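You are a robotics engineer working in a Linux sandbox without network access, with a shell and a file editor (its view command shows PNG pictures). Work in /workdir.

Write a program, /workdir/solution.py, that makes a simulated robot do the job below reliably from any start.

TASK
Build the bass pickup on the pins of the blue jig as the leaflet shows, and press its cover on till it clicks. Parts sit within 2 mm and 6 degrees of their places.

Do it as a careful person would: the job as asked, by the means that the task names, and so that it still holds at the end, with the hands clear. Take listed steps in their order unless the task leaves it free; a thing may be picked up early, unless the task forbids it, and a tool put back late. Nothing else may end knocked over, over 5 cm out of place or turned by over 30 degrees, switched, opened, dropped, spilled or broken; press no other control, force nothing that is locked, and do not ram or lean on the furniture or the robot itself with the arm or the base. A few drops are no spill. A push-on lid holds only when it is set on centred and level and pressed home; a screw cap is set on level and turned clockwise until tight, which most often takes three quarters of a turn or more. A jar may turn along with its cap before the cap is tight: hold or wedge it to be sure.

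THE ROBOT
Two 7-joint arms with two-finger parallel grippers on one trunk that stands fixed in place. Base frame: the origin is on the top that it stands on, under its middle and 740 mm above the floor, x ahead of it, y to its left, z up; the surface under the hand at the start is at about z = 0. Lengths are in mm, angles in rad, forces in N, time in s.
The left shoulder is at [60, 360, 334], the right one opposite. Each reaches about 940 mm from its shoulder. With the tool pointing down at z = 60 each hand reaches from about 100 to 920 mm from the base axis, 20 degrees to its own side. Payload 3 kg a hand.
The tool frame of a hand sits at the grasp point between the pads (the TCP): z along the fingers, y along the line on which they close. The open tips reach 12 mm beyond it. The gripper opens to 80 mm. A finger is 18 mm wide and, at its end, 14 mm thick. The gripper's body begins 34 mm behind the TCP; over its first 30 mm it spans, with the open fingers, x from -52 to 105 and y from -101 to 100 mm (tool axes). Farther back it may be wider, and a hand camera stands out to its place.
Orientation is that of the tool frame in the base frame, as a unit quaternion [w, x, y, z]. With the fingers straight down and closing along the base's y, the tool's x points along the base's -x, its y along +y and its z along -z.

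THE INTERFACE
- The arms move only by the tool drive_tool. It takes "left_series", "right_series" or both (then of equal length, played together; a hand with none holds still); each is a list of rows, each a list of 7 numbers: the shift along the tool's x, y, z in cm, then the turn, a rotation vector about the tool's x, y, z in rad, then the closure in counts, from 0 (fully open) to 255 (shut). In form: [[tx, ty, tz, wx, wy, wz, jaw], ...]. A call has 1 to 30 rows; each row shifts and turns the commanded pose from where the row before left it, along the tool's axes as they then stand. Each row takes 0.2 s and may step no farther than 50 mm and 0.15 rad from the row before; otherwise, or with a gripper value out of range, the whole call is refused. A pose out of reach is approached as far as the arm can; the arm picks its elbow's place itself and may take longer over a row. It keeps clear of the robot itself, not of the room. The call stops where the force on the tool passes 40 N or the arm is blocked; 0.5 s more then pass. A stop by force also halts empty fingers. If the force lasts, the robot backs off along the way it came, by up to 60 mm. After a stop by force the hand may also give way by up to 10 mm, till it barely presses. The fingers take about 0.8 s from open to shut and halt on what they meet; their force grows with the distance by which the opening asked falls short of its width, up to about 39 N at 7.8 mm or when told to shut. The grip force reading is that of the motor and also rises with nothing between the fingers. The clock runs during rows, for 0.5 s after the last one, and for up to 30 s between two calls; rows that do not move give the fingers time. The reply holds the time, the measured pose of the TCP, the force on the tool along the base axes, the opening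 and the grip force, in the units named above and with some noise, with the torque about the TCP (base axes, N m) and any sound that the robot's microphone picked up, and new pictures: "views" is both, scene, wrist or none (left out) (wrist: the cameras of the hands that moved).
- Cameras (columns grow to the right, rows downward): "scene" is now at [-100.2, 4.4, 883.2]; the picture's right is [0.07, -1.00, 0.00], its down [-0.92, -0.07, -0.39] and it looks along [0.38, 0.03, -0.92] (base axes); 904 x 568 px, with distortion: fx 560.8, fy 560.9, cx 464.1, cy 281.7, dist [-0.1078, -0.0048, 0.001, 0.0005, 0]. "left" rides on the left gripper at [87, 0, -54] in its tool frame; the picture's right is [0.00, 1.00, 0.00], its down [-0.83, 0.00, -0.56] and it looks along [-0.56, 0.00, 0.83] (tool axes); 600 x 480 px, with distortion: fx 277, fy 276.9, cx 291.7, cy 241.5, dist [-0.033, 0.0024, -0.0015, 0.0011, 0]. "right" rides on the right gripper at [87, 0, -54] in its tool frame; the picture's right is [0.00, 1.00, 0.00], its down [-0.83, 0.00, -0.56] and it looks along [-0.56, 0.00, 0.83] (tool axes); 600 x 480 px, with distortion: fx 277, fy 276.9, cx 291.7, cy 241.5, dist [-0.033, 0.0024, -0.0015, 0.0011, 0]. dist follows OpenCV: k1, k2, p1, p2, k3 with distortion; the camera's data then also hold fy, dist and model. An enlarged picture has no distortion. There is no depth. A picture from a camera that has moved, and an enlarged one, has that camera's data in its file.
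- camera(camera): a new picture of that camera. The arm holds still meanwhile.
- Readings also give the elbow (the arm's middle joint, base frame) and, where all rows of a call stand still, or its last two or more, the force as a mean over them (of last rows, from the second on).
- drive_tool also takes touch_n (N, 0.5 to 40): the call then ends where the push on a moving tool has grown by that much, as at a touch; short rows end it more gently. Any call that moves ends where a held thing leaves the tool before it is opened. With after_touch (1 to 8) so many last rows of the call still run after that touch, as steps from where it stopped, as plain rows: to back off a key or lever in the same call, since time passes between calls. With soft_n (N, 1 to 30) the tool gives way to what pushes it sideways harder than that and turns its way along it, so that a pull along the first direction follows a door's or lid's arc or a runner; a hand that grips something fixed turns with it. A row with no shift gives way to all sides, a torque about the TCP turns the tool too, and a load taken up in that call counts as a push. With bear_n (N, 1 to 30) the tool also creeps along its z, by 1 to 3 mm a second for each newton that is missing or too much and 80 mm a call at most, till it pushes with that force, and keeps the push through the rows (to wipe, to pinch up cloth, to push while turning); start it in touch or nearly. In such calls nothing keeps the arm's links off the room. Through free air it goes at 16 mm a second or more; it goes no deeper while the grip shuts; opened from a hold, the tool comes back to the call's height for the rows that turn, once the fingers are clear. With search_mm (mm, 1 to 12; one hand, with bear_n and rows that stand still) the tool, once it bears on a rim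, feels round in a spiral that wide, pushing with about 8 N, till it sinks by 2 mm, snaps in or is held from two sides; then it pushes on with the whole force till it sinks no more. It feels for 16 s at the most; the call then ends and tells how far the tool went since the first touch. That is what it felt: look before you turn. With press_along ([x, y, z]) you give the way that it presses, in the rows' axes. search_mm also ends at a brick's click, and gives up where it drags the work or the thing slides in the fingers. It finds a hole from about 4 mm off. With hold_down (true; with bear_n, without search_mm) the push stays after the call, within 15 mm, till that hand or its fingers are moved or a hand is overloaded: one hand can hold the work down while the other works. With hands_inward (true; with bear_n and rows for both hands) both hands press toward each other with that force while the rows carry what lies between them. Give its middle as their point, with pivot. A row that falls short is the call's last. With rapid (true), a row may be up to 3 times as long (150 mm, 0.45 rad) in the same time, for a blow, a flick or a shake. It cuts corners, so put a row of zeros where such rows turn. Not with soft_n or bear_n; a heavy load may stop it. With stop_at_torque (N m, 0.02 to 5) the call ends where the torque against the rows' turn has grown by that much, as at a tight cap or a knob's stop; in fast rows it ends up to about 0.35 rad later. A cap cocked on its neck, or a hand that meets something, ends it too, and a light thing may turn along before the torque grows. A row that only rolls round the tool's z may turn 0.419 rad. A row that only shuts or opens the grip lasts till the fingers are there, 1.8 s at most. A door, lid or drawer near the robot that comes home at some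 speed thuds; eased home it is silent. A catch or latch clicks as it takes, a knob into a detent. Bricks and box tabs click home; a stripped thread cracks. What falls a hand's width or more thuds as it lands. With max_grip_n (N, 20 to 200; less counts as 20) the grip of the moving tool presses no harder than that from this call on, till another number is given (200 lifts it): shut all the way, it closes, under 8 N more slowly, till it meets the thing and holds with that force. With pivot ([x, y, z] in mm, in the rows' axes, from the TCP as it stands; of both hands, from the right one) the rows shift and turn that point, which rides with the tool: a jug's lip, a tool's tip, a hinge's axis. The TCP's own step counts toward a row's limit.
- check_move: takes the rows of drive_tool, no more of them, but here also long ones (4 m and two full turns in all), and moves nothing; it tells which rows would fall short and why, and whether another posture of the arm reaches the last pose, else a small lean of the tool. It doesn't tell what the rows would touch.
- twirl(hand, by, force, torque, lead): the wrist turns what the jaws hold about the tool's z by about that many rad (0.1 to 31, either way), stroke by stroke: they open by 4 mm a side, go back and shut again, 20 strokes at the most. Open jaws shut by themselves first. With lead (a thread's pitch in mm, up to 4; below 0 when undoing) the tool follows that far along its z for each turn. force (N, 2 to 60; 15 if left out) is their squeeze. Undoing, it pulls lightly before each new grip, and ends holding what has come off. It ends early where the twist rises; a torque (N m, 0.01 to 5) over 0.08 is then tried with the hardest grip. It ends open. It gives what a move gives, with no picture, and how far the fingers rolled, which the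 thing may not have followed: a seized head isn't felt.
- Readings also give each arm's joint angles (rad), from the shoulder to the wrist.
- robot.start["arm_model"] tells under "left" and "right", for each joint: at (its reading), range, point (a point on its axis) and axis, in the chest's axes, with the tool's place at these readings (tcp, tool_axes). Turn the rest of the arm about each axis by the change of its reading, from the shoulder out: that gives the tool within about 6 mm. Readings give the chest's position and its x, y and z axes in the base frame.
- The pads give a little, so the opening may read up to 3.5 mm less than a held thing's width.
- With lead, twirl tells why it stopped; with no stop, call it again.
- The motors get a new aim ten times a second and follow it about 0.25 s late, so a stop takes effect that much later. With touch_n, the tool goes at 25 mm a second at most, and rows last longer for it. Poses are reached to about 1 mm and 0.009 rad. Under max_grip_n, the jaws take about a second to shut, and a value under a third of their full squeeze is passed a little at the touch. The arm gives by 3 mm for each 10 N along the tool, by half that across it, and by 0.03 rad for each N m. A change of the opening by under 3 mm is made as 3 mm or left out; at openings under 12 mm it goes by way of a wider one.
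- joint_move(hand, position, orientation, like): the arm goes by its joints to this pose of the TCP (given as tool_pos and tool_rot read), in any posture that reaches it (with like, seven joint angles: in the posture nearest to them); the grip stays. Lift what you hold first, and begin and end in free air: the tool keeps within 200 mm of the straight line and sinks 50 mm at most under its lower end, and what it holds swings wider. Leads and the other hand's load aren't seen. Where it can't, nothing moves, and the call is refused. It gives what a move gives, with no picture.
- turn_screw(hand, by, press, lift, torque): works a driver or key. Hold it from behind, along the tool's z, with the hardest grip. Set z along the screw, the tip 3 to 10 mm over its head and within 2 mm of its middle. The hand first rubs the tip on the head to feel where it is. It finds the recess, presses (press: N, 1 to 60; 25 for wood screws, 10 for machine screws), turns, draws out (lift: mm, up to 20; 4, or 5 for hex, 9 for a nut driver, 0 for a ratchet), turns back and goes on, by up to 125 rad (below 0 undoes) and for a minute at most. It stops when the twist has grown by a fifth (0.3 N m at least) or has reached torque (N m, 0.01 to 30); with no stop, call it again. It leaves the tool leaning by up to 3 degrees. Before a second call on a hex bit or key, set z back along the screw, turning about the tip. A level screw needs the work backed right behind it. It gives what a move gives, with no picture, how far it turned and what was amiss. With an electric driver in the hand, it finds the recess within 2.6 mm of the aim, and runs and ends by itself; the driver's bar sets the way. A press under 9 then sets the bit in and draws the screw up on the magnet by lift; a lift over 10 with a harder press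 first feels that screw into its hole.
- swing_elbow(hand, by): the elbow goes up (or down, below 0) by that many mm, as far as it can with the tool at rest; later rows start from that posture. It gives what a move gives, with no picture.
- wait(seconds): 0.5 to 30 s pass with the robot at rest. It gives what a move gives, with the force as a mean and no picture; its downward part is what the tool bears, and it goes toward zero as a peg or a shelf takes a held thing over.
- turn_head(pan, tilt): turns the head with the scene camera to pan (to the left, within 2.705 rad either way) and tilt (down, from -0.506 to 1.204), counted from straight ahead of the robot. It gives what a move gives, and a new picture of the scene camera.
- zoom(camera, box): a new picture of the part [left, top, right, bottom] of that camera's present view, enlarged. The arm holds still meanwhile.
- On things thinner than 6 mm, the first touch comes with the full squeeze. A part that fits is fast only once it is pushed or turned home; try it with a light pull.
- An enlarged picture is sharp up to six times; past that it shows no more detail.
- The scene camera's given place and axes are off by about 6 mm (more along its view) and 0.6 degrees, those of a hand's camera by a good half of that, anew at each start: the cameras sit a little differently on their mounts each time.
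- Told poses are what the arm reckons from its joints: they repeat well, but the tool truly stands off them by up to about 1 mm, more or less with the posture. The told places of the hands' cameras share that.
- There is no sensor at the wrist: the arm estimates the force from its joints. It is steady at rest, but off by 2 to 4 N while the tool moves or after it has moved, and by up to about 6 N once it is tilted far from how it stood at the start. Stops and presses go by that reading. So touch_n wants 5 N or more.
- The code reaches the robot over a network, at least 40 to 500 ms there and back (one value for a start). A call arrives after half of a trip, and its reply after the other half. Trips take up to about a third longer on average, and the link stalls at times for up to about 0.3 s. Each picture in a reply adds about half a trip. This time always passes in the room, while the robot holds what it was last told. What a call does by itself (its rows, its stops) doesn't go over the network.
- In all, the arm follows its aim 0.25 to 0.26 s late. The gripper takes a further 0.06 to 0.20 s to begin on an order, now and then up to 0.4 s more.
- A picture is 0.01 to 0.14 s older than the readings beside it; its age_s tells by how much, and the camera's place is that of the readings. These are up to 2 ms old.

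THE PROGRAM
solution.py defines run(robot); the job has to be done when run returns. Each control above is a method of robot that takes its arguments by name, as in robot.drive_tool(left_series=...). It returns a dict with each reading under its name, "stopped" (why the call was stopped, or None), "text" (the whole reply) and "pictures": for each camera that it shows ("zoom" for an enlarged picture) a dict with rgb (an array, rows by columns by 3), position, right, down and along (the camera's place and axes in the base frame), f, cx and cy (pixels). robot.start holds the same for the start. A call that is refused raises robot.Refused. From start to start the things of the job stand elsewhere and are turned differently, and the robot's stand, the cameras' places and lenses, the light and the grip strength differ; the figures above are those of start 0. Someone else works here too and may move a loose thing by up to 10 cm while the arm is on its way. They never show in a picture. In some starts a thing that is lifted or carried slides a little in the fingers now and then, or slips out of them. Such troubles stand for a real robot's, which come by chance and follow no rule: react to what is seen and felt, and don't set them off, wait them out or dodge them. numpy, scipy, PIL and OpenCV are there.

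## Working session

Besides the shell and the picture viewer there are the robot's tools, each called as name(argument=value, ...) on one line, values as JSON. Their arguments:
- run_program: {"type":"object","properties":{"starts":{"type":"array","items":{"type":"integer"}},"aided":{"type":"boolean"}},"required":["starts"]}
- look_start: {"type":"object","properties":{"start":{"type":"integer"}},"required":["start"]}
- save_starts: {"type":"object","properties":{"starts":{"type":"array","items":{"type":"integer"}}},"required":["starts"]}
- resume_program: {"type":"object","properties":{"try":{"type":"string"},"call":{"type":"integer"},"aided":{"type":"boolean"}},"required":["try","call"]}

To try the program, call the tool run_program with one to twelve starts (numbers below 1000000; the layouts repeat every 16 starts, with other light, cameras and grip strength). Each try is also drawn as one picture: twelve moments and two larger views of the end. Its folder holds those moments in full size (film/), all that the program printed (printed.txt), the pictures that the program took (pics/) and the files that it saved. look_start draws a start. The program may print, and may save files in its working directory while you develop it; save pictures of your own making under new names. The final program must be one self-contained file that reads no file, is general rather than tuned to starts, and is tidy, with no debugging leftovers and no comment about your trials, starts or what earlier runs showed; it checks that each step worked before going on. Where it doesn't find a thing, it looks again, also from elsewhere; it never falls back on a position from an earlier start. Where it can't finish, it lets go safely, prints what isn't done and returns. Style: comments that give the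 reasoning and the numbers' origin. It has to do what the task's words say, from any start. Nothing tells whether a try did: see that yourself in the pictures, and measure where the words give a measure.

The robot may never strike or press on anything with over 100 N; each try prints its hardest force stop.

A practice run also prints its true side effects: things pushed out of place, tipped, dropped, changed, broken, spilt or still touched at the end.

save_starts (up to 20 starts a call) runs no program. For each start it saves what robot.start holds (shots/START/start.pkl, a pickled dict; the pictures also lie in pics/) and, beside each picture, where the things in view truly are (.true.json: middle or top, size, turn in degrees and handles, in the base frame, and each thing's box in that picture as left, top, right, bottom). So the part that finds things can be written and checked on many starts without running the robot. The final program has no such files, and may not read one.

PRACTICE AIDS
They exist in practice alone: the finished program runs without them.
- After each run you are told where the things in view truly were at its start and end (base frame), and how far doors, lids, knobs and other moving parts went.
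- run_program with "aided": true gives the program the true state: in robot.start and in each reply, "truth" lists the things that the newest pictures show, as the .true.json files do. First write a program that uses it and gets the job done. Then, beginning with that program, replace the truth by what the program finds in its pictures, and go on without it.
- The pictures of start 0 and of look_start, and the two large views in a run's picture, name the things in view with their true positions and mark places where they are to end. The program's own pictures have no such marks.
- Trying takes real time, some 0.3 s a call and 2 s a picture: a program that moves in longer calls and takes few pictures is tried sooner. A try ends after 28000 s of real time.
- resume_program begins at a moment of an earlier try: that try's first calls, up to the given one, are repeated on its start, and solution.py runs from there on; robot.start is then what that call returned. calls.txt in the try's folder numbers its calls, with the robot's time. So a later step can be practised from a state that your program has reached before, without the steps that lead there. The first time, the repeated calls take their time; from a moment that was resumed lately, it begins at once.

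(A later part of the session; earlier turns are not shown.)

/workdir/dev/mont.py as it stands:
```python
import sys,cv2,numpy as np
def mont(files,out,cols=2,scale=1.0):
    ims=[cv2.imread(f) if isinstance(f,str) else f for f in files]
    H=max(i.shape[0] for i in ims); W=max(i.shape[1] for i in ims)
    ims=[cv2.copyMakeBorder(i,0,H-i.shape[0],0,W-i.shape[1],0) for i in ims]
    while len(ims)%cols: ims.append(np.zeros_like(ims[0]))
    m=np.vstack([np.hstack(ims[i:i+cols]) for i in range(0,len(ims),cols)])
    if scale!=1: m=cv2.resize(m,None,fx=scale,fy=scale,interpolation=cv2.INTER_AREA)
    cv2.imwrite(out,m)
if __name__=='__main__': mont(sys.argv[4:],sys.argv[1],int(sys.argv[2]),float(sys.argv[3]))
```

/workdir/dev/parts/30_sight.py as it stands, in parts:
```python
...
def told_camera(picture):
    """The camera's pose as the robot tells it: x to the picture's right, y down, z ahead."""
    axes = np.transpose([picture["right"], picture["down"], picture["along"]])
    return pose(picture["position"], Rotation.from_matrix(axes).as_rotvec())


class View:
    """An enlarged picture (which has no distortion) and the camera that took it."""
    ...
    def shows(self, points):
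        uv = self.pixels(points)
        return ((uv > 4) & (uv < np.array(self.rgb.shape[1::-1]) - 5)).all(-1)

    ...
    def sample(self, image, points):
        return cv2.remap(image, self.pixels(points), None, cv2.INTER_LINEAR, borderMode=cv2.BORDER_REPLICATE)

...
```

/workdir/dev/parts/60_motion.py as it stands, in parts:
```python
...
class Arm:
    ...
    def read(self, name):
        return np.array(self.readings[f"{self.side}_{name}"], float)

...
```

```bash
cd /workdir && cat dev/parts/50_room.py dev/parts/60_motion.py
```

```text
# ---------------------------------------------------------------- what the hands must keep off
class Thing:
    """A thing in the room. doubt is how many mm its place may be off in plan."""

    def __init__(self, shape, at, doubt):
        self.shape, self.at, self.doubt = shape, at, doubt
        self.fitted = False               # it is part of the pickup on the jig

    @property
    def middle(self):
        return apply(self.at, (0, 0, self.shape.size[2] / 2))

    def corners(self, at=None):
        box = self.shape.size * (MIRRORS / (2, 2, 1))
        return apply(self.at if at is None else at, np.vstack([box, box * (1, 1, 0)]))


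class Solids:
    """A set of boxes, given as (pose, boxes in its axes, mm to grow them by in plan)."""

    def __init__(self, bodies):
        self.axes = np.array([at[:3, :3] for at, boxes, _ in bodies for _ in boxes])
        self.middles = np.vstack([apply(at, boxes.mean(1)) for at, boxes, _ in bodies])
        self.halves = np.vstack([(boxes[:, 1] - boxes[:, 0]) / 2 + grown * (1 - at[2, :3] ** 2)
                                 for at, boxes, grown in bodies])

    def ball_gaps(self, balls):
        """Least gap to each set of spheres (sets, n, 4)."""
        local = (balls[..., :3] @ self.axes.transpose(1, 0, 2).reshape(3, -1)).reshape(*balls.shape[:2], -1, 3)
        beyond = abs(local - np.einsum("mi,mij->mj", self.middles, self.axes)) - self.halves
        return (outside(beyond).min(2) - balls[..., 3]).min(1)

    def box_gaps(self, poses, boxes):
        """Least gap to the boxes for each of their poses. It is taken along the axes of either
        box, which may understate the gap but never overstates it."""
        poses = np.reshape(poses, (-1, 4, 4))
        halves = (boxes[:, 1] - boxes[:, 0]) / 2
        turn = poses[:, None, :3, :3].swapaxes(2, 3) @ self.axes
        offset = (self.middles - poses[:, None, :3, 3]) @ poses[:, :3, :3]
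        offset = offset[:, :, None] - boxes.mean(1)
        mine = abs(offset) - halves - self.halves[:, None] @ abs(turn).swapaxes(2, 3)
        theirs = abs(offset @ turn) - self.halves[:, None] - halves @ abs(turn)
        return np.maximum(outside(mine), outside(theirs)).min((1, 2))


def outside(beyond):
    """Signed distance from a box, given how far a point lies beyond its faces along each axis."""
    return np.sqrt((np.maximum(beyond, 0) ** 2).sum(-1)) + np.minimum(beyond.max(-1), 0)


def finger_boxes(inner, outer=None):
    """The room that both fingers take between two openings, in the tool's axes. A finger is 18
    by 14 at its end and thickens from 9 mm behind the TCP."""
    a, b = inner / 2, (inner if outer is None else outer) / 2
    boxes = np.array([[(-9, a, -9), (9, b + 14, TIP)], [(-10, a + 4, -22), (10, b + 21, -9)],
                      [(-11, a, -36), (11, b + 28, -22)]])
    return np.vstack([boxes, np.sort(boxes * (1, -1, 1), axis=1)])


TIP = 12.0
# The table's box ends 2.5 mm under its top, so that fingers 3 mm clear of everything may still
# come within half a millimetre of it.
TABLE = (np.eye(4), np.array([[(-2000, -2000, -500), (2000, 2000, -2.5)]]), 0)


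class Room:
    """The things on the table, and the fixtures (pose, boxes, doubt) round them."""

    def __init__(self):
        self.things, self.fixtures = [], []

    def all(self, shape, fitted=None):
        return [t for t in self.things if t.shape is shape and fitted in (None, t.fitted)]

    def solids(self, *but):
        return Solids([TABLE] + self.fixtures
                      + [(t.at, t.shape.boxes, t.doubt) for t in self.things if t not in but])

    def hiders(self, *but):
        return [(t.at, t.shape.boxes) for t in self.things if t not in but]
# ---------------------------------------------------------------- moving an arm
class Setback(Exception):
    """A step did not work out; the job goes on from what a new look shows."""


# Where the robot says a hand camera rides, in the tool's axes.
CAMERA = pose((86.65, 0, -53.65), (0, 0, 90 * DEG)) @ pose(turn=(-34.2 * DEG, 0, 0))
# Folded up over its own side of the table, an arm hides little and is out of the other's way.
PARKED = np.array([0, -0.5, 0, 2.3, 0, 1.34, 0])
SELF_GAP = 20.0


class Arm:
    """One arm with its hand, its camera, and what it holds."""

    def __init__(self, robot, side, room, readings):
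        self.robot, self.side, self.room, self.readings = robot, side, room, readings
        self.model = Kinematics(side, robot.start)
        self.other = None
        self.aim = self.tool              # the commanded pose, from which the next row counts
        self.opening = 80.0               # as commanded
        self.mount = np.eye(4)            # from the told camera to the true one
        self.held, self.hold = None, None  # a thing, and its pose in the tool's axes

    def read(self, name):
        return np.array(self.readings[f"{self.side}_{name}"], float)

    @property
    def tool(self):
        return pose(self.read("tool_pos"), Rotation.from_quat(np.roll(self.read("tool_rot"), -1)).as_rotvec())

    @property
    def joints(self):
        return self.read("joint angles")

    @property
    def width(self):
        return float(self.read("gripper_width"))

    def note(self, reply):
        self.readings.update(reply)
        if self.held:
            self.held.at = self.tool @ self.hold
        return reply

    # ---- straight moves
    def rows(self, legs):
        """Rows through legs of (pose, mm a row); a row turns by 0.004 rad for each of those mm."""
        rows, at, jaw = [], self.aim, round(255 * (1 - self.opening / 80))
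        for goal, pace in legs:
            shift, turn = goal[:3, 3] - at[:3, 3], between(at, goal)[3:]
            count = max(1, int(np.ceil(max(np.linalg.norm(shift) / pace,
                                           np.linalg.norm(turn) / min(0.14, 0.01 * pace)) - 0.01)))
            for i in range(count):
                local = shift @ (at @ pose(turn=turn * i / count))[:3, :3]
                rows.append([*(local / count / 10).tolist(), *(turn / count).tolist(), jaw])
            at = goal
        return rows

    def drive(self, *legs, **options):
        """Move along the legs. The reply's "stopped" tells whether something ended it early."""
        rows = self.rows(legs)
        for first in range(0, len(rows), 30):
            reply = self.note(self.robot.drive_tool(**{self.side + "_series": rows[first:first + 30]}, **options))
            if reply["stopped"]:
                break
        # After a stop, or where the arm fell short, the next row counts from where the tool is.
        arrived = not reply["stopped"] and "bear_n" not in options
        self.aim = legs[-1][0] if arrived else self.tool
        return reply

    def can_drive(self, *poses):
        text = self.robot.check_move(**{self.side + "_series": self.rows([(p, 40) for p in poses])})["text"]
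        return "fall short" not in text

    def set_opening(self, opening, **options):
        self.opening = float(np.clip(opening, 0, 80))
        return self.drive((self.aim, 1), **options)

    # ---- postures and paths
    def self_gaps(self, joints):
        return self.model.clearance(joints, np.hstack(self.other.model.spheres(self.other.joints))[0])

    def tool_boxes(self):
        boxes = finger_boxes(self.width)
        if self.held:
            corners = self.held.corners(self.hold)
            boxes = np.vstack([boxes, [[corners.min(0), corners.max(0)]]])
        return boxes

    def room_gaps(self, joints, solids):
        return solids.ball_gaps(np.hstack(self.model.spheres(joints)[1:]))

    def strain(self, joints):
        """How awkward postures are: the robot steers its rows toward an upright elbow, and cannot
        follow them well near the end of a joint."""
        return (abs(joints[:, 2]) + 0.6 * abs(joints[:, 4]) + 0.15 * abs(joints[:, 0])
                + 6 * np.maximum(0.3 - self.model.slack(joints), 0))

    def best_postures(self, poses, solids):
        """Clear postures for a series of nearby poses, each next to the one before, and their
        cost; None if there are none."""
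        chain = cost = None
        for at in poses:
            joints = self.model.postures(at)
            if len(joints):
                own, room = self.self_gaps(joints), self.room_gaps(joints, solids)
                extra = self.strain(joints) + 0.05 * np.maximum(45 - own, 0) + 0.1 * np.maximum(12 - room, 0)
                clear = (own > SELF_GAP) & (room > 3)
                joints, extra = joints[clear], extra[clear]
            if not len(joints):
                return None
            if chain is None:
                chain, cost = joints[:, None], extra
                continue
            change = abs(joints[:, None] - chain[:, -1]).max(2)
            total = cost + np.where(change < 0.6, change, np.inf)
            chain, cost = np.concatenate([chain[total.argmin(1)], joints[:, None]], 1), total.min(1) + extra
        return (chain[cost.argmin()], cost.min() / len(poses)) if np.isfinite(cost.min()) else None

    def margins(self, joints, solids):
        """By how much each posture is clearer than a passing arm needs to be: (postures, 3)."""
        origins, axes = self.model.frames(joints)
        tools = np.tile(np.eye(4), (len(joints), 1, 1))
        tools[:, :3, :3], tools[:, :3, 3] = axes[6], origins[6]
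        return np.c_[self.self_gaps(joints) - SELF_GAP - 10, self.room_gaps(joints, solids) - 20,
                     solids.box_gaps(tools, self.tool_boxes()) - 15]

    def route(self, goal, refused):
        """A short chain of postures to the goal whose straight joint moves are clear: a lazy
        search through the two ends lifted, and more and more postures drawn round them."""
        solids, start = self.room.solids(self.held), self.joints
        nodes = [start, goal]
        for end, lift in itertools.product((start, goal), (35, 100)):
            near = self.model.postures(shifted(self.model.tool(end), z=lift))
            if len(near):
                nodes.append(near[abs(near - end).max(1).argmin()])
        # An end may be closer to things than a passing arm should be; no closer, then, near it.
        allowed = np.minimum(self.margins(np.array([start, goal]), solids), 0) - 1
        random, known = np.random.default_rng(len(refused)), {}

        def clear(a, b):
            if not any(abs(np.r_[a, b] - move).max() < 0.1 for move in refused):
                line = np.linspace(a, b, int(abs(b - a).max() / 0.04) + 2)
                near = np.clip(2 - 3 * abs(line[:, None] - np.array([start, goal])).max(2), 0, 1)
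                return (self.margins(line, solids) > (near[..., None] * allowed).min(1)).all()

        for spread in (0, 0.2, 0.4, 0.6, 0.9):
            if spread:
                drawn = random.dirichlet((0.6, 0.6, 0.6), 60) @ [start, goal, PARKED]
                drawn = np.clip(drawn + spread * random.normal(size=drawn.shape), *(self.model.limits.T + (0.1, -0.1)).T)
                nodes += list(drawn[(self.margins(drawn, solids) > 0).all(1)][:25])
            lengths = 0.3 + np.linalg.norm((np.array(nodes)[:, None] - nodes) * (2, 2, 1.5, 2, 1, 1, 0.5), axis=2)
            for _ in range(150):
                for (i, j), good in known.items():
                    lengths[i, j] *= bool(good)
                before = dijkstra(lengths, indices=0, return_predecessors=True)[1]
                if before[1] < 0:
                    break
                path = [1]
                while path[0]:
                    path.insert(0, before[path[0]])
                for i, j in zip(path, path[1:]):
                    if (i, j) not in known:
                        known[i, j] = clear(nodes[i], nodes[j])
                    if not known[i, j]:
                        break
                else:
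                    return [nodes[i] for i in path[1:]]
        raise Setback("no clear way for the arm")

    def travel(self, goal):
        """Go to a posture by the joints. joint_move knows nothing of the room and picks its own
        way, so it gets short pieces of a checked route."""
        refused = []
        while abs(goal - self.joints).max() > 0.01 and len(refused) < 4:
            try:
                for node in self.route(goal, refused):
                    start = self.joints
                    for joints in np.linspace(start, node, int((abs(node - start) * STRIDES).max()) + 2)[1:]:
                        self.joint_move(joints)
                return
            except self.robot.Refused:
                refused.append(np.r_[start, node])
        if refused:
            raise Setback("the robot finds no way there")

    def joint_move(self, joints):
        goal = self.model.tool(joints)
        reply = self.note(self.robot.joint_move(
            hand=self.side, position=goal[:3, 3].tolist(), like=joints.tolist(),
            orientation=np.roll(Rotation.from_matrix(goal[:3, :3]).as_quat(), 1).tolist()))
        self.aim = self.tool if reply["stopped"] else goal
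        if reply["stopped"]:
            raise Setback(f"the arm was stopped on its way: {reply['stopped']}")

    # ---- the hand's camera
    def look(self, points, border=8.0):
        """An enlarged view of these points and border mm round them."""
        camera = self.tool @ CAMERA @ self.mount
        local = apply(inverse(camera), points)
        local[:, 2] = np.maximum(local[:, 2], 10)
        lens = self.robot.start["pictures"][self.side]
        size = np.array(lens["rgb"].shape[1::-1])
        uv, pad = local[:, :2] / local[:, 2:] * lens["f"] + (lens["cx"], lens["cy"]), border * lens["f"] / local[:, 2:]
        low, high = (uv - pad).min(0), (uv + pad).max(0)
        # Past six times a picture gains nothing.
        span = size * np.clip(((high - low) / size).max(), 1 / 6, 1)
        corner = np.clip((low + high - span) / 2, 0, size - span)
        picture = self.robot.zoom(camera=self.side, box=[*corner.tolist(), *(corner + span).tolist()])["pictures"]["zoom"]
        # The picture's axes are told more finely than the tool's; its place is taken from the
        # tool's, so that both share one error.
        camera = told_camera(picture)
        camera[:3, 3] = self.read("tool_pos") + camera[:3, :3] @ CAMERA[:3, :3].T @ CAMERA[:3, 3]
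        view = View(picture, camera @ self.mount)
        view.tool = camera @ inverse(CAMERA)
        return view


STRIDES = 1 / np.array([0.8, 0.8, 0.8, 0.8, 1.2, 1.2, 2.5])
```

```bash
cd /workdir && cat dev/p2.py dev/p3.py dev/load.py dev/build.py
```

```text
import pickle, time
np.set_printoptions(precision=2,suppress=True,linewidth=200)
NAMES={'brass baseplate':PLATE,'ceramic bar magnet':MAGNET,'maple spacer':SPACER,'wound coil':COIL,'steel pole piece':POLE,'cream pickup cover':COVER,'pole block':BLOCK}
LOG=[]
def p6(a): return np.r_[a[:3,3],Rotation.from_matrix(a[:3,:3]).as_euler('xyz',degrees=True)]
def d6(a,b):
    d=between(a,b); d[3:]/=DEG; return d
def keep(tag,view,items):
    im=view.rgb[:,:,::-1].copy()
    for shape,at,hid in items:
        p,_=view.edges(shape,at,hid)
        for u in view.pixels(apply(at,p)): cv2.circle(im,tuple(int(round(v*16)) for v in u),16,(0,0,255),-1,cv2.LINE_AA,4)
    cv2.putText(im,'%d %s'%(len(LOG),tag),(5,20),0,.6,(0,255,255),2)
    cv2.imwrite('v%03d.jpg'%len(LOG),im)
    LOG.append(dict(tag=tag,pic=dict(rgb=view.rgb,f=view.f,cx=view.centre[0],cy=view.centre[1]),pose=view.pose,tool=view.tool,items=[(s.name,a,h) for s,a,h in items]))
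def calibrate(a):
    F=OpenFingers(); pts=F.outline(0)[0]
    vs=[a.look(apply(a.tool,pts[pts[:,1]*s>0]),9) for s in SIDES]
    vs=[View(dict(rgb=v.rgb,f=v.f,cx=v.centre[0],cy=v.centre[1]),CAMERA) for v in vs]
    res=[]
    for dz in(-5,-2.5,0,2.5,5):
        g=np.mean([sweep(F,pose((0,0,dz)),v,[],10,0) for v in vs],0)
        res.append(fit(F,g,(4,4,4,.35,.35,.35),vs,reach=1.2))
    D,s=max(res,key=lambda r:r[1])
    a.mount=inverse(CAMERA)@inverse(D)@CAMERA
    c=CAMERA@a.mount; print('cal',a.side,[round(r[1],2) for r in res],c[:3,3]-CAMERA[:3,3],100*Rotation.from_matrix(c[:3,:3]@CAMERA[:3,:3].T).as_rotvec())
def hiders(a,view,*but):
    return a.room.hiders(*but)+[(view.tool,finger_boxes(a.width))]
def run(robot):
    try: job(robot)
    finally: pickle.dump(LOG,open('log.pkl','wb'))
def job(robot):
    room=Room(); rd=dict(robot.start)
    arms={s:Arm(robot,s,room,rd) for s in('left','right')}
    arms['left'].other,arms['right'].other=arms['right'],arms['left']
    room.fixtures.append((flat(623,-24,2*DEG)@pose((-96.5,0,0),(0,20*DEG,0)),np.array([[(0,-210,0),(150,700,282.)]]),0))
    for a in arms.values():
        a.drive((shifted(a.aim,z=60),40)); a.travel(PARKED); calibrate(a)
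    truth=robot.camera(camera='scene')['truth']
    for t in truth:
        if t['name'] in NAMES and t['name']!='pole block': room.things.append(Thing(NAMES[t['name']],flat(*t['centre'][:2],t['yaw']*DEG),2))
    room.things.append(Thing(BLOCK,flat(249,-167,-92*DEG),2))
    jig=Thing(JIG,flat(341,-7,-90*DEG),1); jig.fitted=True; room.things.append(jig)
    slab=(np.eye(4),np.array([[(-900,-900,0),(900,900,15.)]]),0)
    def travel(a,q):
        if abs(a.other.joints-PARKED).max()>.05: travel(a.other,PARKED) if q is not PARKED else None
        room.fixtures.append(slab)
        try: a.travel(q)
        finally: room.fixtures.pop()
    def turned(shape): return np.arange(0,360,30)*DEG if shape is POLE else (0,np.pi)
    def do(shape,seatfn,ref,tips,offsets,entry,opening=6):
        best=None
        for th in room.all(shape,False):
            for a,yaw,off in itertools.product(arms.values(),turned(shape),offsets):
                g=hand_pose((off,0,tips+TIP),yaw); T=th.at@g
                sol=room.solids(th); w=shape.size[1]
                gap=sol.box_gaps([T,shifted(T,z=20)],finger_boxes(w,w+6)).min()
                if gap<2: continue
                r=a.best_postures([T,shifted(T,z=40)],sol)
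                if not r: continue
                for flip in(0,np.pi):
                    fl=flip if shape is not POLE else flip-yaw
                    P=seatfn()@flat(0,0,fl)@g
                    r2=a.best_postures([shifted(P,z=8),shifted(P,z=entry+20)],sol)
                    if not r2: continue
                    c=r[1]+1.5*r2[1]+.1*max(0,8-gap)+.1*abs(r[0][1]-r2[0][1]).max()+(.3 if abs(a.joints-PARKED).max()<.05 else 0)+off*1e-3*np.cos(yaw)
                    if best is None or c<best[0]: best=(c,th,a,g,fl,r[0],r2[0])
            if best and best[0]<1.2: break
        if not best: print('NO GRASP',shape.name); return None
        c,th,a,g,fl,qa,qb=best; w=shape.size[1]
        print('==',shape.name,th.at[:2,3],a.side,'cost %.2f'%c,qa[0],qb[0],'t',rd['time'])
        a.opening=min(80,w+24); travel(a,qa[1]); a.set_opening(a.opening)
        v=a.look(th.corners(),10); hid=hiders(a,v,th)
        at,s=fit(shape,sweep(shape,th.at,v,hid,8,0 if shape is POLE else 5*DEG),(4,4,.5,.15,.15,.01 if shape is POLE else 4),[v],hid,1.0)
        keep('pick '+shape.name,v,[(shape,at,hid)]); print(' seen',p6(at),'sup %.2f'%s)
        if s<.5:
            tr=[t for t in robot.camera(camera='scene')['truth'] if NAMES.get(t['name']) is shape]; print(tr)
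            t=min(tr,key=lambda t:np.hypot(*(t['centre'][:2]-th.at[:2,3]))); th.at=flat(*t['centre'][:2],t['yaw']*DEG); return do(shape,seatfn,ref,tips,offsets,entry,opening)
        th.at=flat(at[0,3],at[1,3],yaw_of(at),at[2,3]); T=th.at@g
        a.opening=w+7; a.drive((shifted(T,z=shape.size[2]-tips+4),12),(T,3),touch_n=8)
        print(' at grasp',d6(T,a.tool),a.read('force'),rd['stopped'])
        a.set_opening(0); print(' grip',a.width,a.read('finger_force'),a.read('force'),d6(T,a.tool))
        hold=inverse(a.tool)@th.at; a.held,a.hold=th,hold
        a.drive((shifted(T,z=5),3),(shifted(T,z=40),12)); print(' lifted',a.width,rd['stopped'])
        travel(a,qb[1])
        P=seatfn()@flat(0,0,fl)@g; a.drive((shifted(P,z=entry+4),8))
        v=a.look(np.vstack([th.corners(),ref.corners()]),5)
        hid=hiders(a,v,th); g0=v.tool@a.hold
        at,s=fit(shape,g0,(1.5,1,.6,1,.25,1) if shape is not POLE else (1.5,1.5,.6,1,1,.01),[v],hid,1.2); a.hold=inverse(v.tool)@at; th.at=at
        print(' in hand moved',d6(g0,at),'sup %.2f'%s,'hold',p6(a.hold))
        hid2=hiders(a,v,ref)
        rat,s2=fit(ref.shape,sweep(ref.shape,ref.at,v,hid2,3,1*DEG),(3,3,.7,.2,.2,2),[v],hid2,.8)
        print(' target moved',d6(ref.at,rat),'sup %.2f'%s2,p6(rat))
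        keep('hover '+shape.name,v,[(shape,at,hid),(ref.shape,rat,hid2)])
        D=rat@inverse(ref.at)
        for t in room.things:
            if t.fitted: t.at=D@t.at
        seat=seatfn()@flat(0,0,fl)
        if shape is POLE: seat=seat@flat(0,0,wrap(yaw_of(th.at)-yaw_of(seat)))
        P=seat@inverse(a.hold)
        sol=room.solids(th); hs=np.arange(0,12,.25)
        for t in room.things:
            if t.fitted: t.doubt=.3
        gp=room.solids(th).box_gaps([shifted(P,z=h) for h in hs],finger_boxes(w,w+opening)); low=hs[np.argmax(gp>.7)]
        print(' release height',low)
        for h,pace in((entry+1,3),(max(low,entry-3),1),(max(low,3.8),2),(low,1)):
            if h>a.aim[2,3]-P[2,3]-.1: continue
            a.drive((shifted(P,z=h),pace),touch_n=10); print('  h',h,d6(seat,a.tool@a.hold),a.read('force'),a.read('ft_torque'),rd['stopped'],[l for l in rd['text'].split('\n') if 'sound' in l or 'click' in l])
            if rd['stopped']: break
        if shape is COVER:
            r=a.drive((a.aim,1),(a.aim,1),(a.aim,1),(a.aim,1),(a.aim,1),(a.aim,1),bear_n=25); print(r['text'])
        a.held=None; a.set_opening(w+opening); print(' opened',a.width,a.read('force'))
        a.drive((shifted(a.aim,z=8),4),(shifted(P,z=entry+22),12))
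        th.at=seat; v=a.look(np.vstack([th.corners(),ref.corners()]),5); hid=hiders(a,v,th); hid2=hiders(a,v,ref)
        rat,s2=fit(ref.shape,ref.at,(1,1,.7,.2,.2,1),[v],hid2,.8); seat=rat@inverse(ref.at)@seat
        at,s=fit(shape,seat,(1,1,1.5,3,2,.01 if shape is POLE else 1),[v],hid,1.2)
        print(' seated',d6(seat,at),'sup %.2f'%s,'ref',d6(ref.at,rat),'%.2f'%s2)
        keep('seated '+shape.name,v,[(shape,at,hid),(ref.shape,rat,hid2)])
        th.at=ref.at@inverse(rat)@at; th.fitted=True
        return th
    plate=do(PLATE,lambda:jig.at@pose((0,0,19.3)),jig,4,(-38,38),9)
    for s in SIDES: do(SPACER,lambda:plate.at@pose((0,s*20.95,1.9)),plate,3.6,(0,),12.5,5)
    # the magnet of this start lies too near the leaflet: drag it out from the top first
    m=room.all(MAGNET)[0]; a=arms['right']
    T=hand_pose((m.at[0,3]-2,m.at[1,3],8+15),0,-20*DEG)
    r=a.best_postures([T,shifted(T,z=35)],room.solids(m)); print('drag',r)
    a.opening=0; travel(a,r[0][1]); a.set_opening(0)
    a.drive((shifted(T,z=3),10)); a.drive((shifted(T,z=-3),.7),touch_n=5); print(' touch',a.tool[:3,3],a.read('force'),rd['stopped'])
    a.drive((shifted(a.aim,x=-12,y=-20),4),(shifted(a.aim,x=-110,y=-25),6)); print(' dragged',a.tool[:3,3],a.read('force'),rd['stopped'])
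    a.drive((shifted(a.aim,z=40),10)); travel(a,PARKED)
    t=[t for t in robot.camera(camera='scene')['truth'] if NAMES.get(t['name']) is MAGNET][0]; print(t); m.at=flat(*t['centre'][:2],t['yaw']*DEG)
    do(MAGNET,lambda:plate.at@pose((0,0,1.9)),plate,5.2,(0,),12.5,4)
    coils=[do(COIL,lambda:plate.at@pose((0,s*12.3,9.8)),plate,tips,(0,),e,5) for s,tips,e in((-1,6,4.6),(1,10,13))]
    for c in coils:
        for x in POLE_XS: do(POLE,lambda:c.at@pose((x,0,-5)),c,17,(0,),18,4)
    do(COVER,lambda:plate.at@pose((0,0,1.9)),plate,8,(0,),27)
    for a in arms.values(): travel(a,PARKED)
import pickle
def scene(robot,points=None):
    lens=robot.start['pictures']['scene']; size=np.array(lens['rgb'].shape[1::-1])
    if points is None: box=[0,0,*size.tolist()]
    else:
        uv=View(lens,told_camera(lens)).pixels(points).astype(float); c=np.array([lens['cx'],lens['cy']])
        uv=c+(uv-c)*(1+lens['dist'][0]*np.minimum((((uv-c)/lens['f'])**2).sum(1,keepdims=True),1.5))
        lo,hi=np.clip(uv.min(0),0,size-60),np.clip(uv.max(0),60,size); box=[*lo.tolist(),*hi.tolist()]
    return robot.zoom(camera='scene',box=box)['pictures']['zoom']
def run(robot):
    room=Room(); rd=dict(robot.start); out={}
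    arms={s:Arm(robot,s,room,rd) for s in('left','right')}
    arms['left'].other,arms['right'].other=arms['right'],arms['left']
    room.fixtures.append((np.eye(4),np.array([[(450,-900,0),(900,900,270.)]]),0))
    for a in (arms['right'],arms['left']):
        a.drive((shifted(a.aim,z=60),40)); a.travel(PARKED)
    a=arms['right']; pts=OpenFingers().outline(0)[0]
    out['fingers']=[(lambda v:dict(rgb=v.rgb,f=v.f,cx=v.centre[0],cy=v.centre[1]))(a.look(apply(a.tool,pts[pts[:,1]*s>0]),9)) for s in SIDES]
    full=scene(robot); v=View(full,told_camera(full))
    X,Y=np.meshgrid(np.arange(150,480,3.),np.arange(-800,400,3.),indexing='ij')
    m=v.sample(v.rgb,np.dstack([X,Y,0*X+19])).astype(float)
    blue=cv2.blur(((m[...,2]>1.25*m[...,1])&(m[...,2]>1.5*m[...,0])).astype(np.float32),(25,25))
    i=np.unravel_index(blue.argmax(),blue.shape); jy=Y[i]; print('jig',X[i],jy,blue.max())
    out['full']=full; out['tiles']=[]
    for x0,x1 in((-10,320),(280,610)):
        for y0,y1 in((-540,-30),(-110,400)):
            out['tiles'].append(scene(robot,np.array([(x,jy+y,0) for x in(x0,x1) for y in(y0,y1)])))
    out['rd']={k:v for k,v in rd.items() if k!='pictures'}
    pickle.dump(out,open('log.pkl','wb'))
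"""exec the parts into one namespace for offline work"""
import glob, numpy as np, cv2, pickle, sys, time
np.set_printoptions(precision=2,suppress=True,linewidth=200)
for _f in sorted(glob.glob('/workdir/dev/parts/*.py')):
    exec(compile(open(_f).read(),_f,'exec'),globals())
sys.path.insert(0,'/workdir/dev')
from mont import mont
def draw(view,items,im=None):
    im=view.rgb[:,:,::-1].copy() if im is None else im
    for shape,at,hiders,col in items:
        p,_=view.edges(shape,at,hiders)
        for u in view.pixels(apply(at,p)): cv2.circle(im,tuple(int(round(v*16)) for v in u),20,col,-1,cv2.LINE_AA,4)
    return im
def p6(a): return np.r_[a[:3,3],Rotation.from_matrix(a[:3,:3]).as_euler('xyz',degrees=True)]
"""python3 dev/build.py [extra files...]: parts (+ extra, for probes) -> solution.py"""
import glob,sys
files=sorted(glob.glob('/workdir/dev/parts/*.py'))+sys.argv[1:]
open('/workdir/solution.py','w').write('\n\n\n'.join(open(f).read().strip('\n') for f in files)+'\n')
```

View /workdir/start0/pics/000_scene.png

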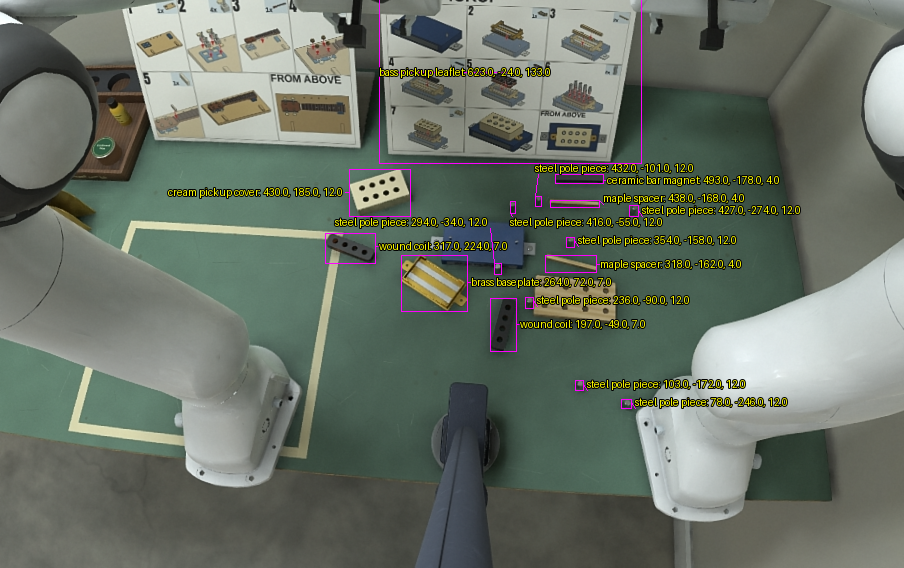

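```bash
cd /workdir && ls shots/3/pics && cat shots/3/pics/*scene*.true.json | head -c 5000; ls runs/011_start0 runs/012_start16; cat dev/mont.py
```

```text
000_left.json
000_left.png
000_left.true.json
000_right.json
000_right.png
000_right.true.json
000_scene.json
000_scene.png
000_scene.true.json
{"time_s": 0.0, "things": [{"name": "brass baseplate", "centre": [170.0, 111.0, 7.0], "size": [129.0, 57.0, 14.0], "yaw": -179.0, "tilt": 0, "foot_top_z": [0.0, 15.0], "box": [379, 310, 418, 383]}, {"name": "ceramic bar magnet", "centre": [395.0, -127.0, 4.0], "size": [88.0, 13.0, 8.0], "yaw": -154.0, "tilt": 0, "foot_top_z": [0.0, 8.0], "box": [525, 212, 553, 255]}, {"name": "maple spacer", "centre": [282.0, -224.0, 4.0], "size": [88.0, 7.0, 8.0], "yaw": -125.0, "tilt": 0, "foot_top_z": [0.0, 8.0], "box": [573, 276, 617, 308]}, {"name": "wound coil", "centre": [286.0, 117.0, 7.0], "size": [88.0, 24.0, 13.0], "yaw": -94.0, "tilt": 0, "foot_top_z": [0.0, 13.0], "box": [375, 271, 427, 291]}, {"name": "maple spacer", "centre": [379.0, -278.0, 4.0], "size": [88.0, 7.0, 8.0], "yaw": -100.0, "tilt": 0, "foot_top_z": [0.0, 8.0], "box": [596, 237, 644, 252]}, {"name": "wound coil", "centre": [345.0, 11.0, 7.0], "size": [88.0, 24.0, 13.0], "yaw": -81.0, "tilt": 0, "foot_top_z": [0.0, 13.0], "box": [438, 245, 487, 263]}, {"name": "steel pole piece", "centre": [126.0, -32.0, 12.0], "size": [10.0, 10.0, 24.0], "yaw": -95.0, "tilt": 0, "foot_top_z": [0.0, 24.0], "box": [480, 368, 487, 377]}, {"name": "steel pole piece", "centre": [330.0, -293.0, 12.0], "size": [10.0, 10.0, 24.0], "yaw": -167.0, "tilt": 0, "foot_top_z": [0.0, 24.0], "box": [627, 262, 636, 272]}, {"name": "steel pole piece", "centre": [449.0, -270.0, 12.0], "size": [10.0, 10.0, 24.0], "yaw": -132.0, "tilt": 0, "foot_top_z":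 [0.0, 24.0], "box": [610, 205, 618, 215]}, {"name": "steel pole piece", "centre": [373.0, -219.0, 5.0], "size": [10.0, 10.0, 24.0], "yaw": -101.0, "tilt": 90, "foot_top_z": [-1.0, 10.0], "box": [585, 239, 592, 253]}, {"name": "steel pole piece", "centre": [236.0, -95.0, 12.0], "size": [10.0, 10.0, 24.0], "yaw": 93.0, "tilt": 0, "foot_top_z": [0.0, 24.0], "box": [519, 307, 526, 317]}, {"name": "steel pole piece", "centre": [388.0, -25.0, 12.0], "size": [10.0, 10.0, 24.0], "yaw": 135.0, "tilt": 0, "foot_top_z": [0.0, 24.0], "box": [481, 227, 487, 238]}, {"name": "steel pole piece", "centre": [212.0, 29.0, 12.0], "size": [10.0, 10.0, 24.0], "yaw": -126.0, "tilt": 0, "foot_top_z": [0.0, 24.0], "box": [446, 317, 452, 327]}, {"name": "steel pole piece", "centre": [209.0, -61.0, 12.0], "size": [10.0, 10.0, 24.0], "yaw": -123.0, "tilt": 0, "foot_top_z": [0.0, 24.0], "box": [498, 322, 505, 331]}, {"name": "cream pickup cover", "centre": [394.0, 170.0, 12.0], "size": [97.0, 57.0, 24.0], "yaw": 98.0, "tilt": 0, "foot_top_z": [0.0, 24.0], "box": [350, 206, 405, 244]}, {"name": "ukulele neck leaflet", "centre": [577.0, 398.0, 133.0], "size": [420.0, 193.0, 265.0], "yaw": -90.0, "tilt": 0, "foot_top_z": [0.0, 265.0], "box": [117, 13, 387, 192]}]}runs/011_start0:
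calls.txt
film
film.png
log.pkl
pics
printed.txt
solution.py
v000.jpg
v001.jpg
v002.jpg
v003.jpg
v004.jpg
v005.jpg
v006.jpg
v007.jpg
v008.jpg
v009.jpg
v010.jpg
v011.jpg
v012.jpg
v013.jpg
v014.jpg
v015.jpg
v016.jpg
v017.jpg
v018.jpg
v019.jpg
v020.jpg
v021.jpg
v022.jpg
v023.jpg
v024.jpg
v025.jpg
v026.jpg
v027.jpg
v028.jpg
v029.jpg
v030.jpg
v031.jpg
v032.jpg
v033.jpg

runs/012_start16:
calls.txt
film
film.png
log.pkl
pics
printed.txt
solution.py
import sys,cv2,numpy as np
def mont(files,out,cols=2,scale=1.0):
    ims=[cv2.imread(f) if isinstance(f,str) else f for f in files]
    H=max(i.shape[0] for i in ims); W=max(i.shape[1] for i in ims)
    ims=[cv2.copyMakeBorder(i,0,H-i.shape[0],0,W-i.shape[1],0) for i in ims]
    while len(ims)%cols: ims.append(np.zeros_like(ims[0]))
    m=np.vstack([np.hstack(ims[i:i+cols]) for i in range(0,len(ims),cols)])
    if scale!=1: m=cv2.resize(m,None,fx=scale,fy=scale,interpolation=cv2.INTER_AREA)
    cv2.imwrite(out,m)
if __name__=='__main__': mont(sys.argv[4:],sys.argv[1],int(sys.argv[2]),float(sys.argv[3]))
```

```bash
cd /workdir && cat > dev/s0.py <<'E'
exec(open('/workdir/dev/load.py').read())
import json
def log(n): return pickle.load(open(glob.glob('/workdir/runs/01[23]_start%d/log.pkl'%n)[0],'rb'))
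def truth(n):
    return json.load(open('/workdir/shots/%d/pics/000_scene.true.json'%(n%16)))['things']
def rect(views,x0,x1,y0,y1,step=1.0,z=0):
    X,Y=np.meshgrid(np.arange(x1,x0,-step),np.arange(y1,y0,-step),indexing='ij')
    P=np.dstack([X,Y,0*X+z]); out=np.zeros(P.shape,np.uint8); done=np.zeros(X.shape,bool)
    for v in views:
        m=v.shows(P)&~done; out[m]=v.sample(v.rgb,P)[m]; done|=m
    return out
E
cat > dev/s1.py <<'E'
exec(open('/workdir/dev/s0.py').read())
ims=[]
for n in map(int,sys.argv[1:]):
    L=log(n); vs=[View(p,told_camera(p)) for p in L['tiles']+[L['full']]]
    print(n,[ (round(v.f),v.rgb.shape) for v in vs], vs[0].eye)
    ims.append(rect(vs,-100,800,-900,600,1.5)[:,:,::-1].copy())
mont(ims,'pics/m.png',2,1)
E
python3 dev/s1.py 16 22 28 29
```

```text
16 [(1436, (571, 904, 3)), (1455, (571, 904, 3)), (1677, (571, 904, 3)), (1690, (571, 904, 3)), (425, (571, 904, 3))] [-92.9  -1.2 889.2]
22 [(1234, (571, 904, 3)), (982, (571, 904, 3)), (1569, (571, 904, 3)), (1265, (571, 904, 3)), (446, (571, 904, 3))] [-101.3  -39.2  892.5]
28 [(1163, (571, 904, 3)), (885, (571, 904, 3)), (1376, (571, 904, 3)), (1049, (571, 904, 3)), (455, (571, 904, 3))] [-115.5  -45.7  886.3]
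29 [(1335, (571, 904, 3)), (1332, (571, 904, 3)), (1602, (571, 904, 3)), (1691, (571, 904, 3)), (446, (571, 904, 3))] [-98.1  -8.5 885.1]
```

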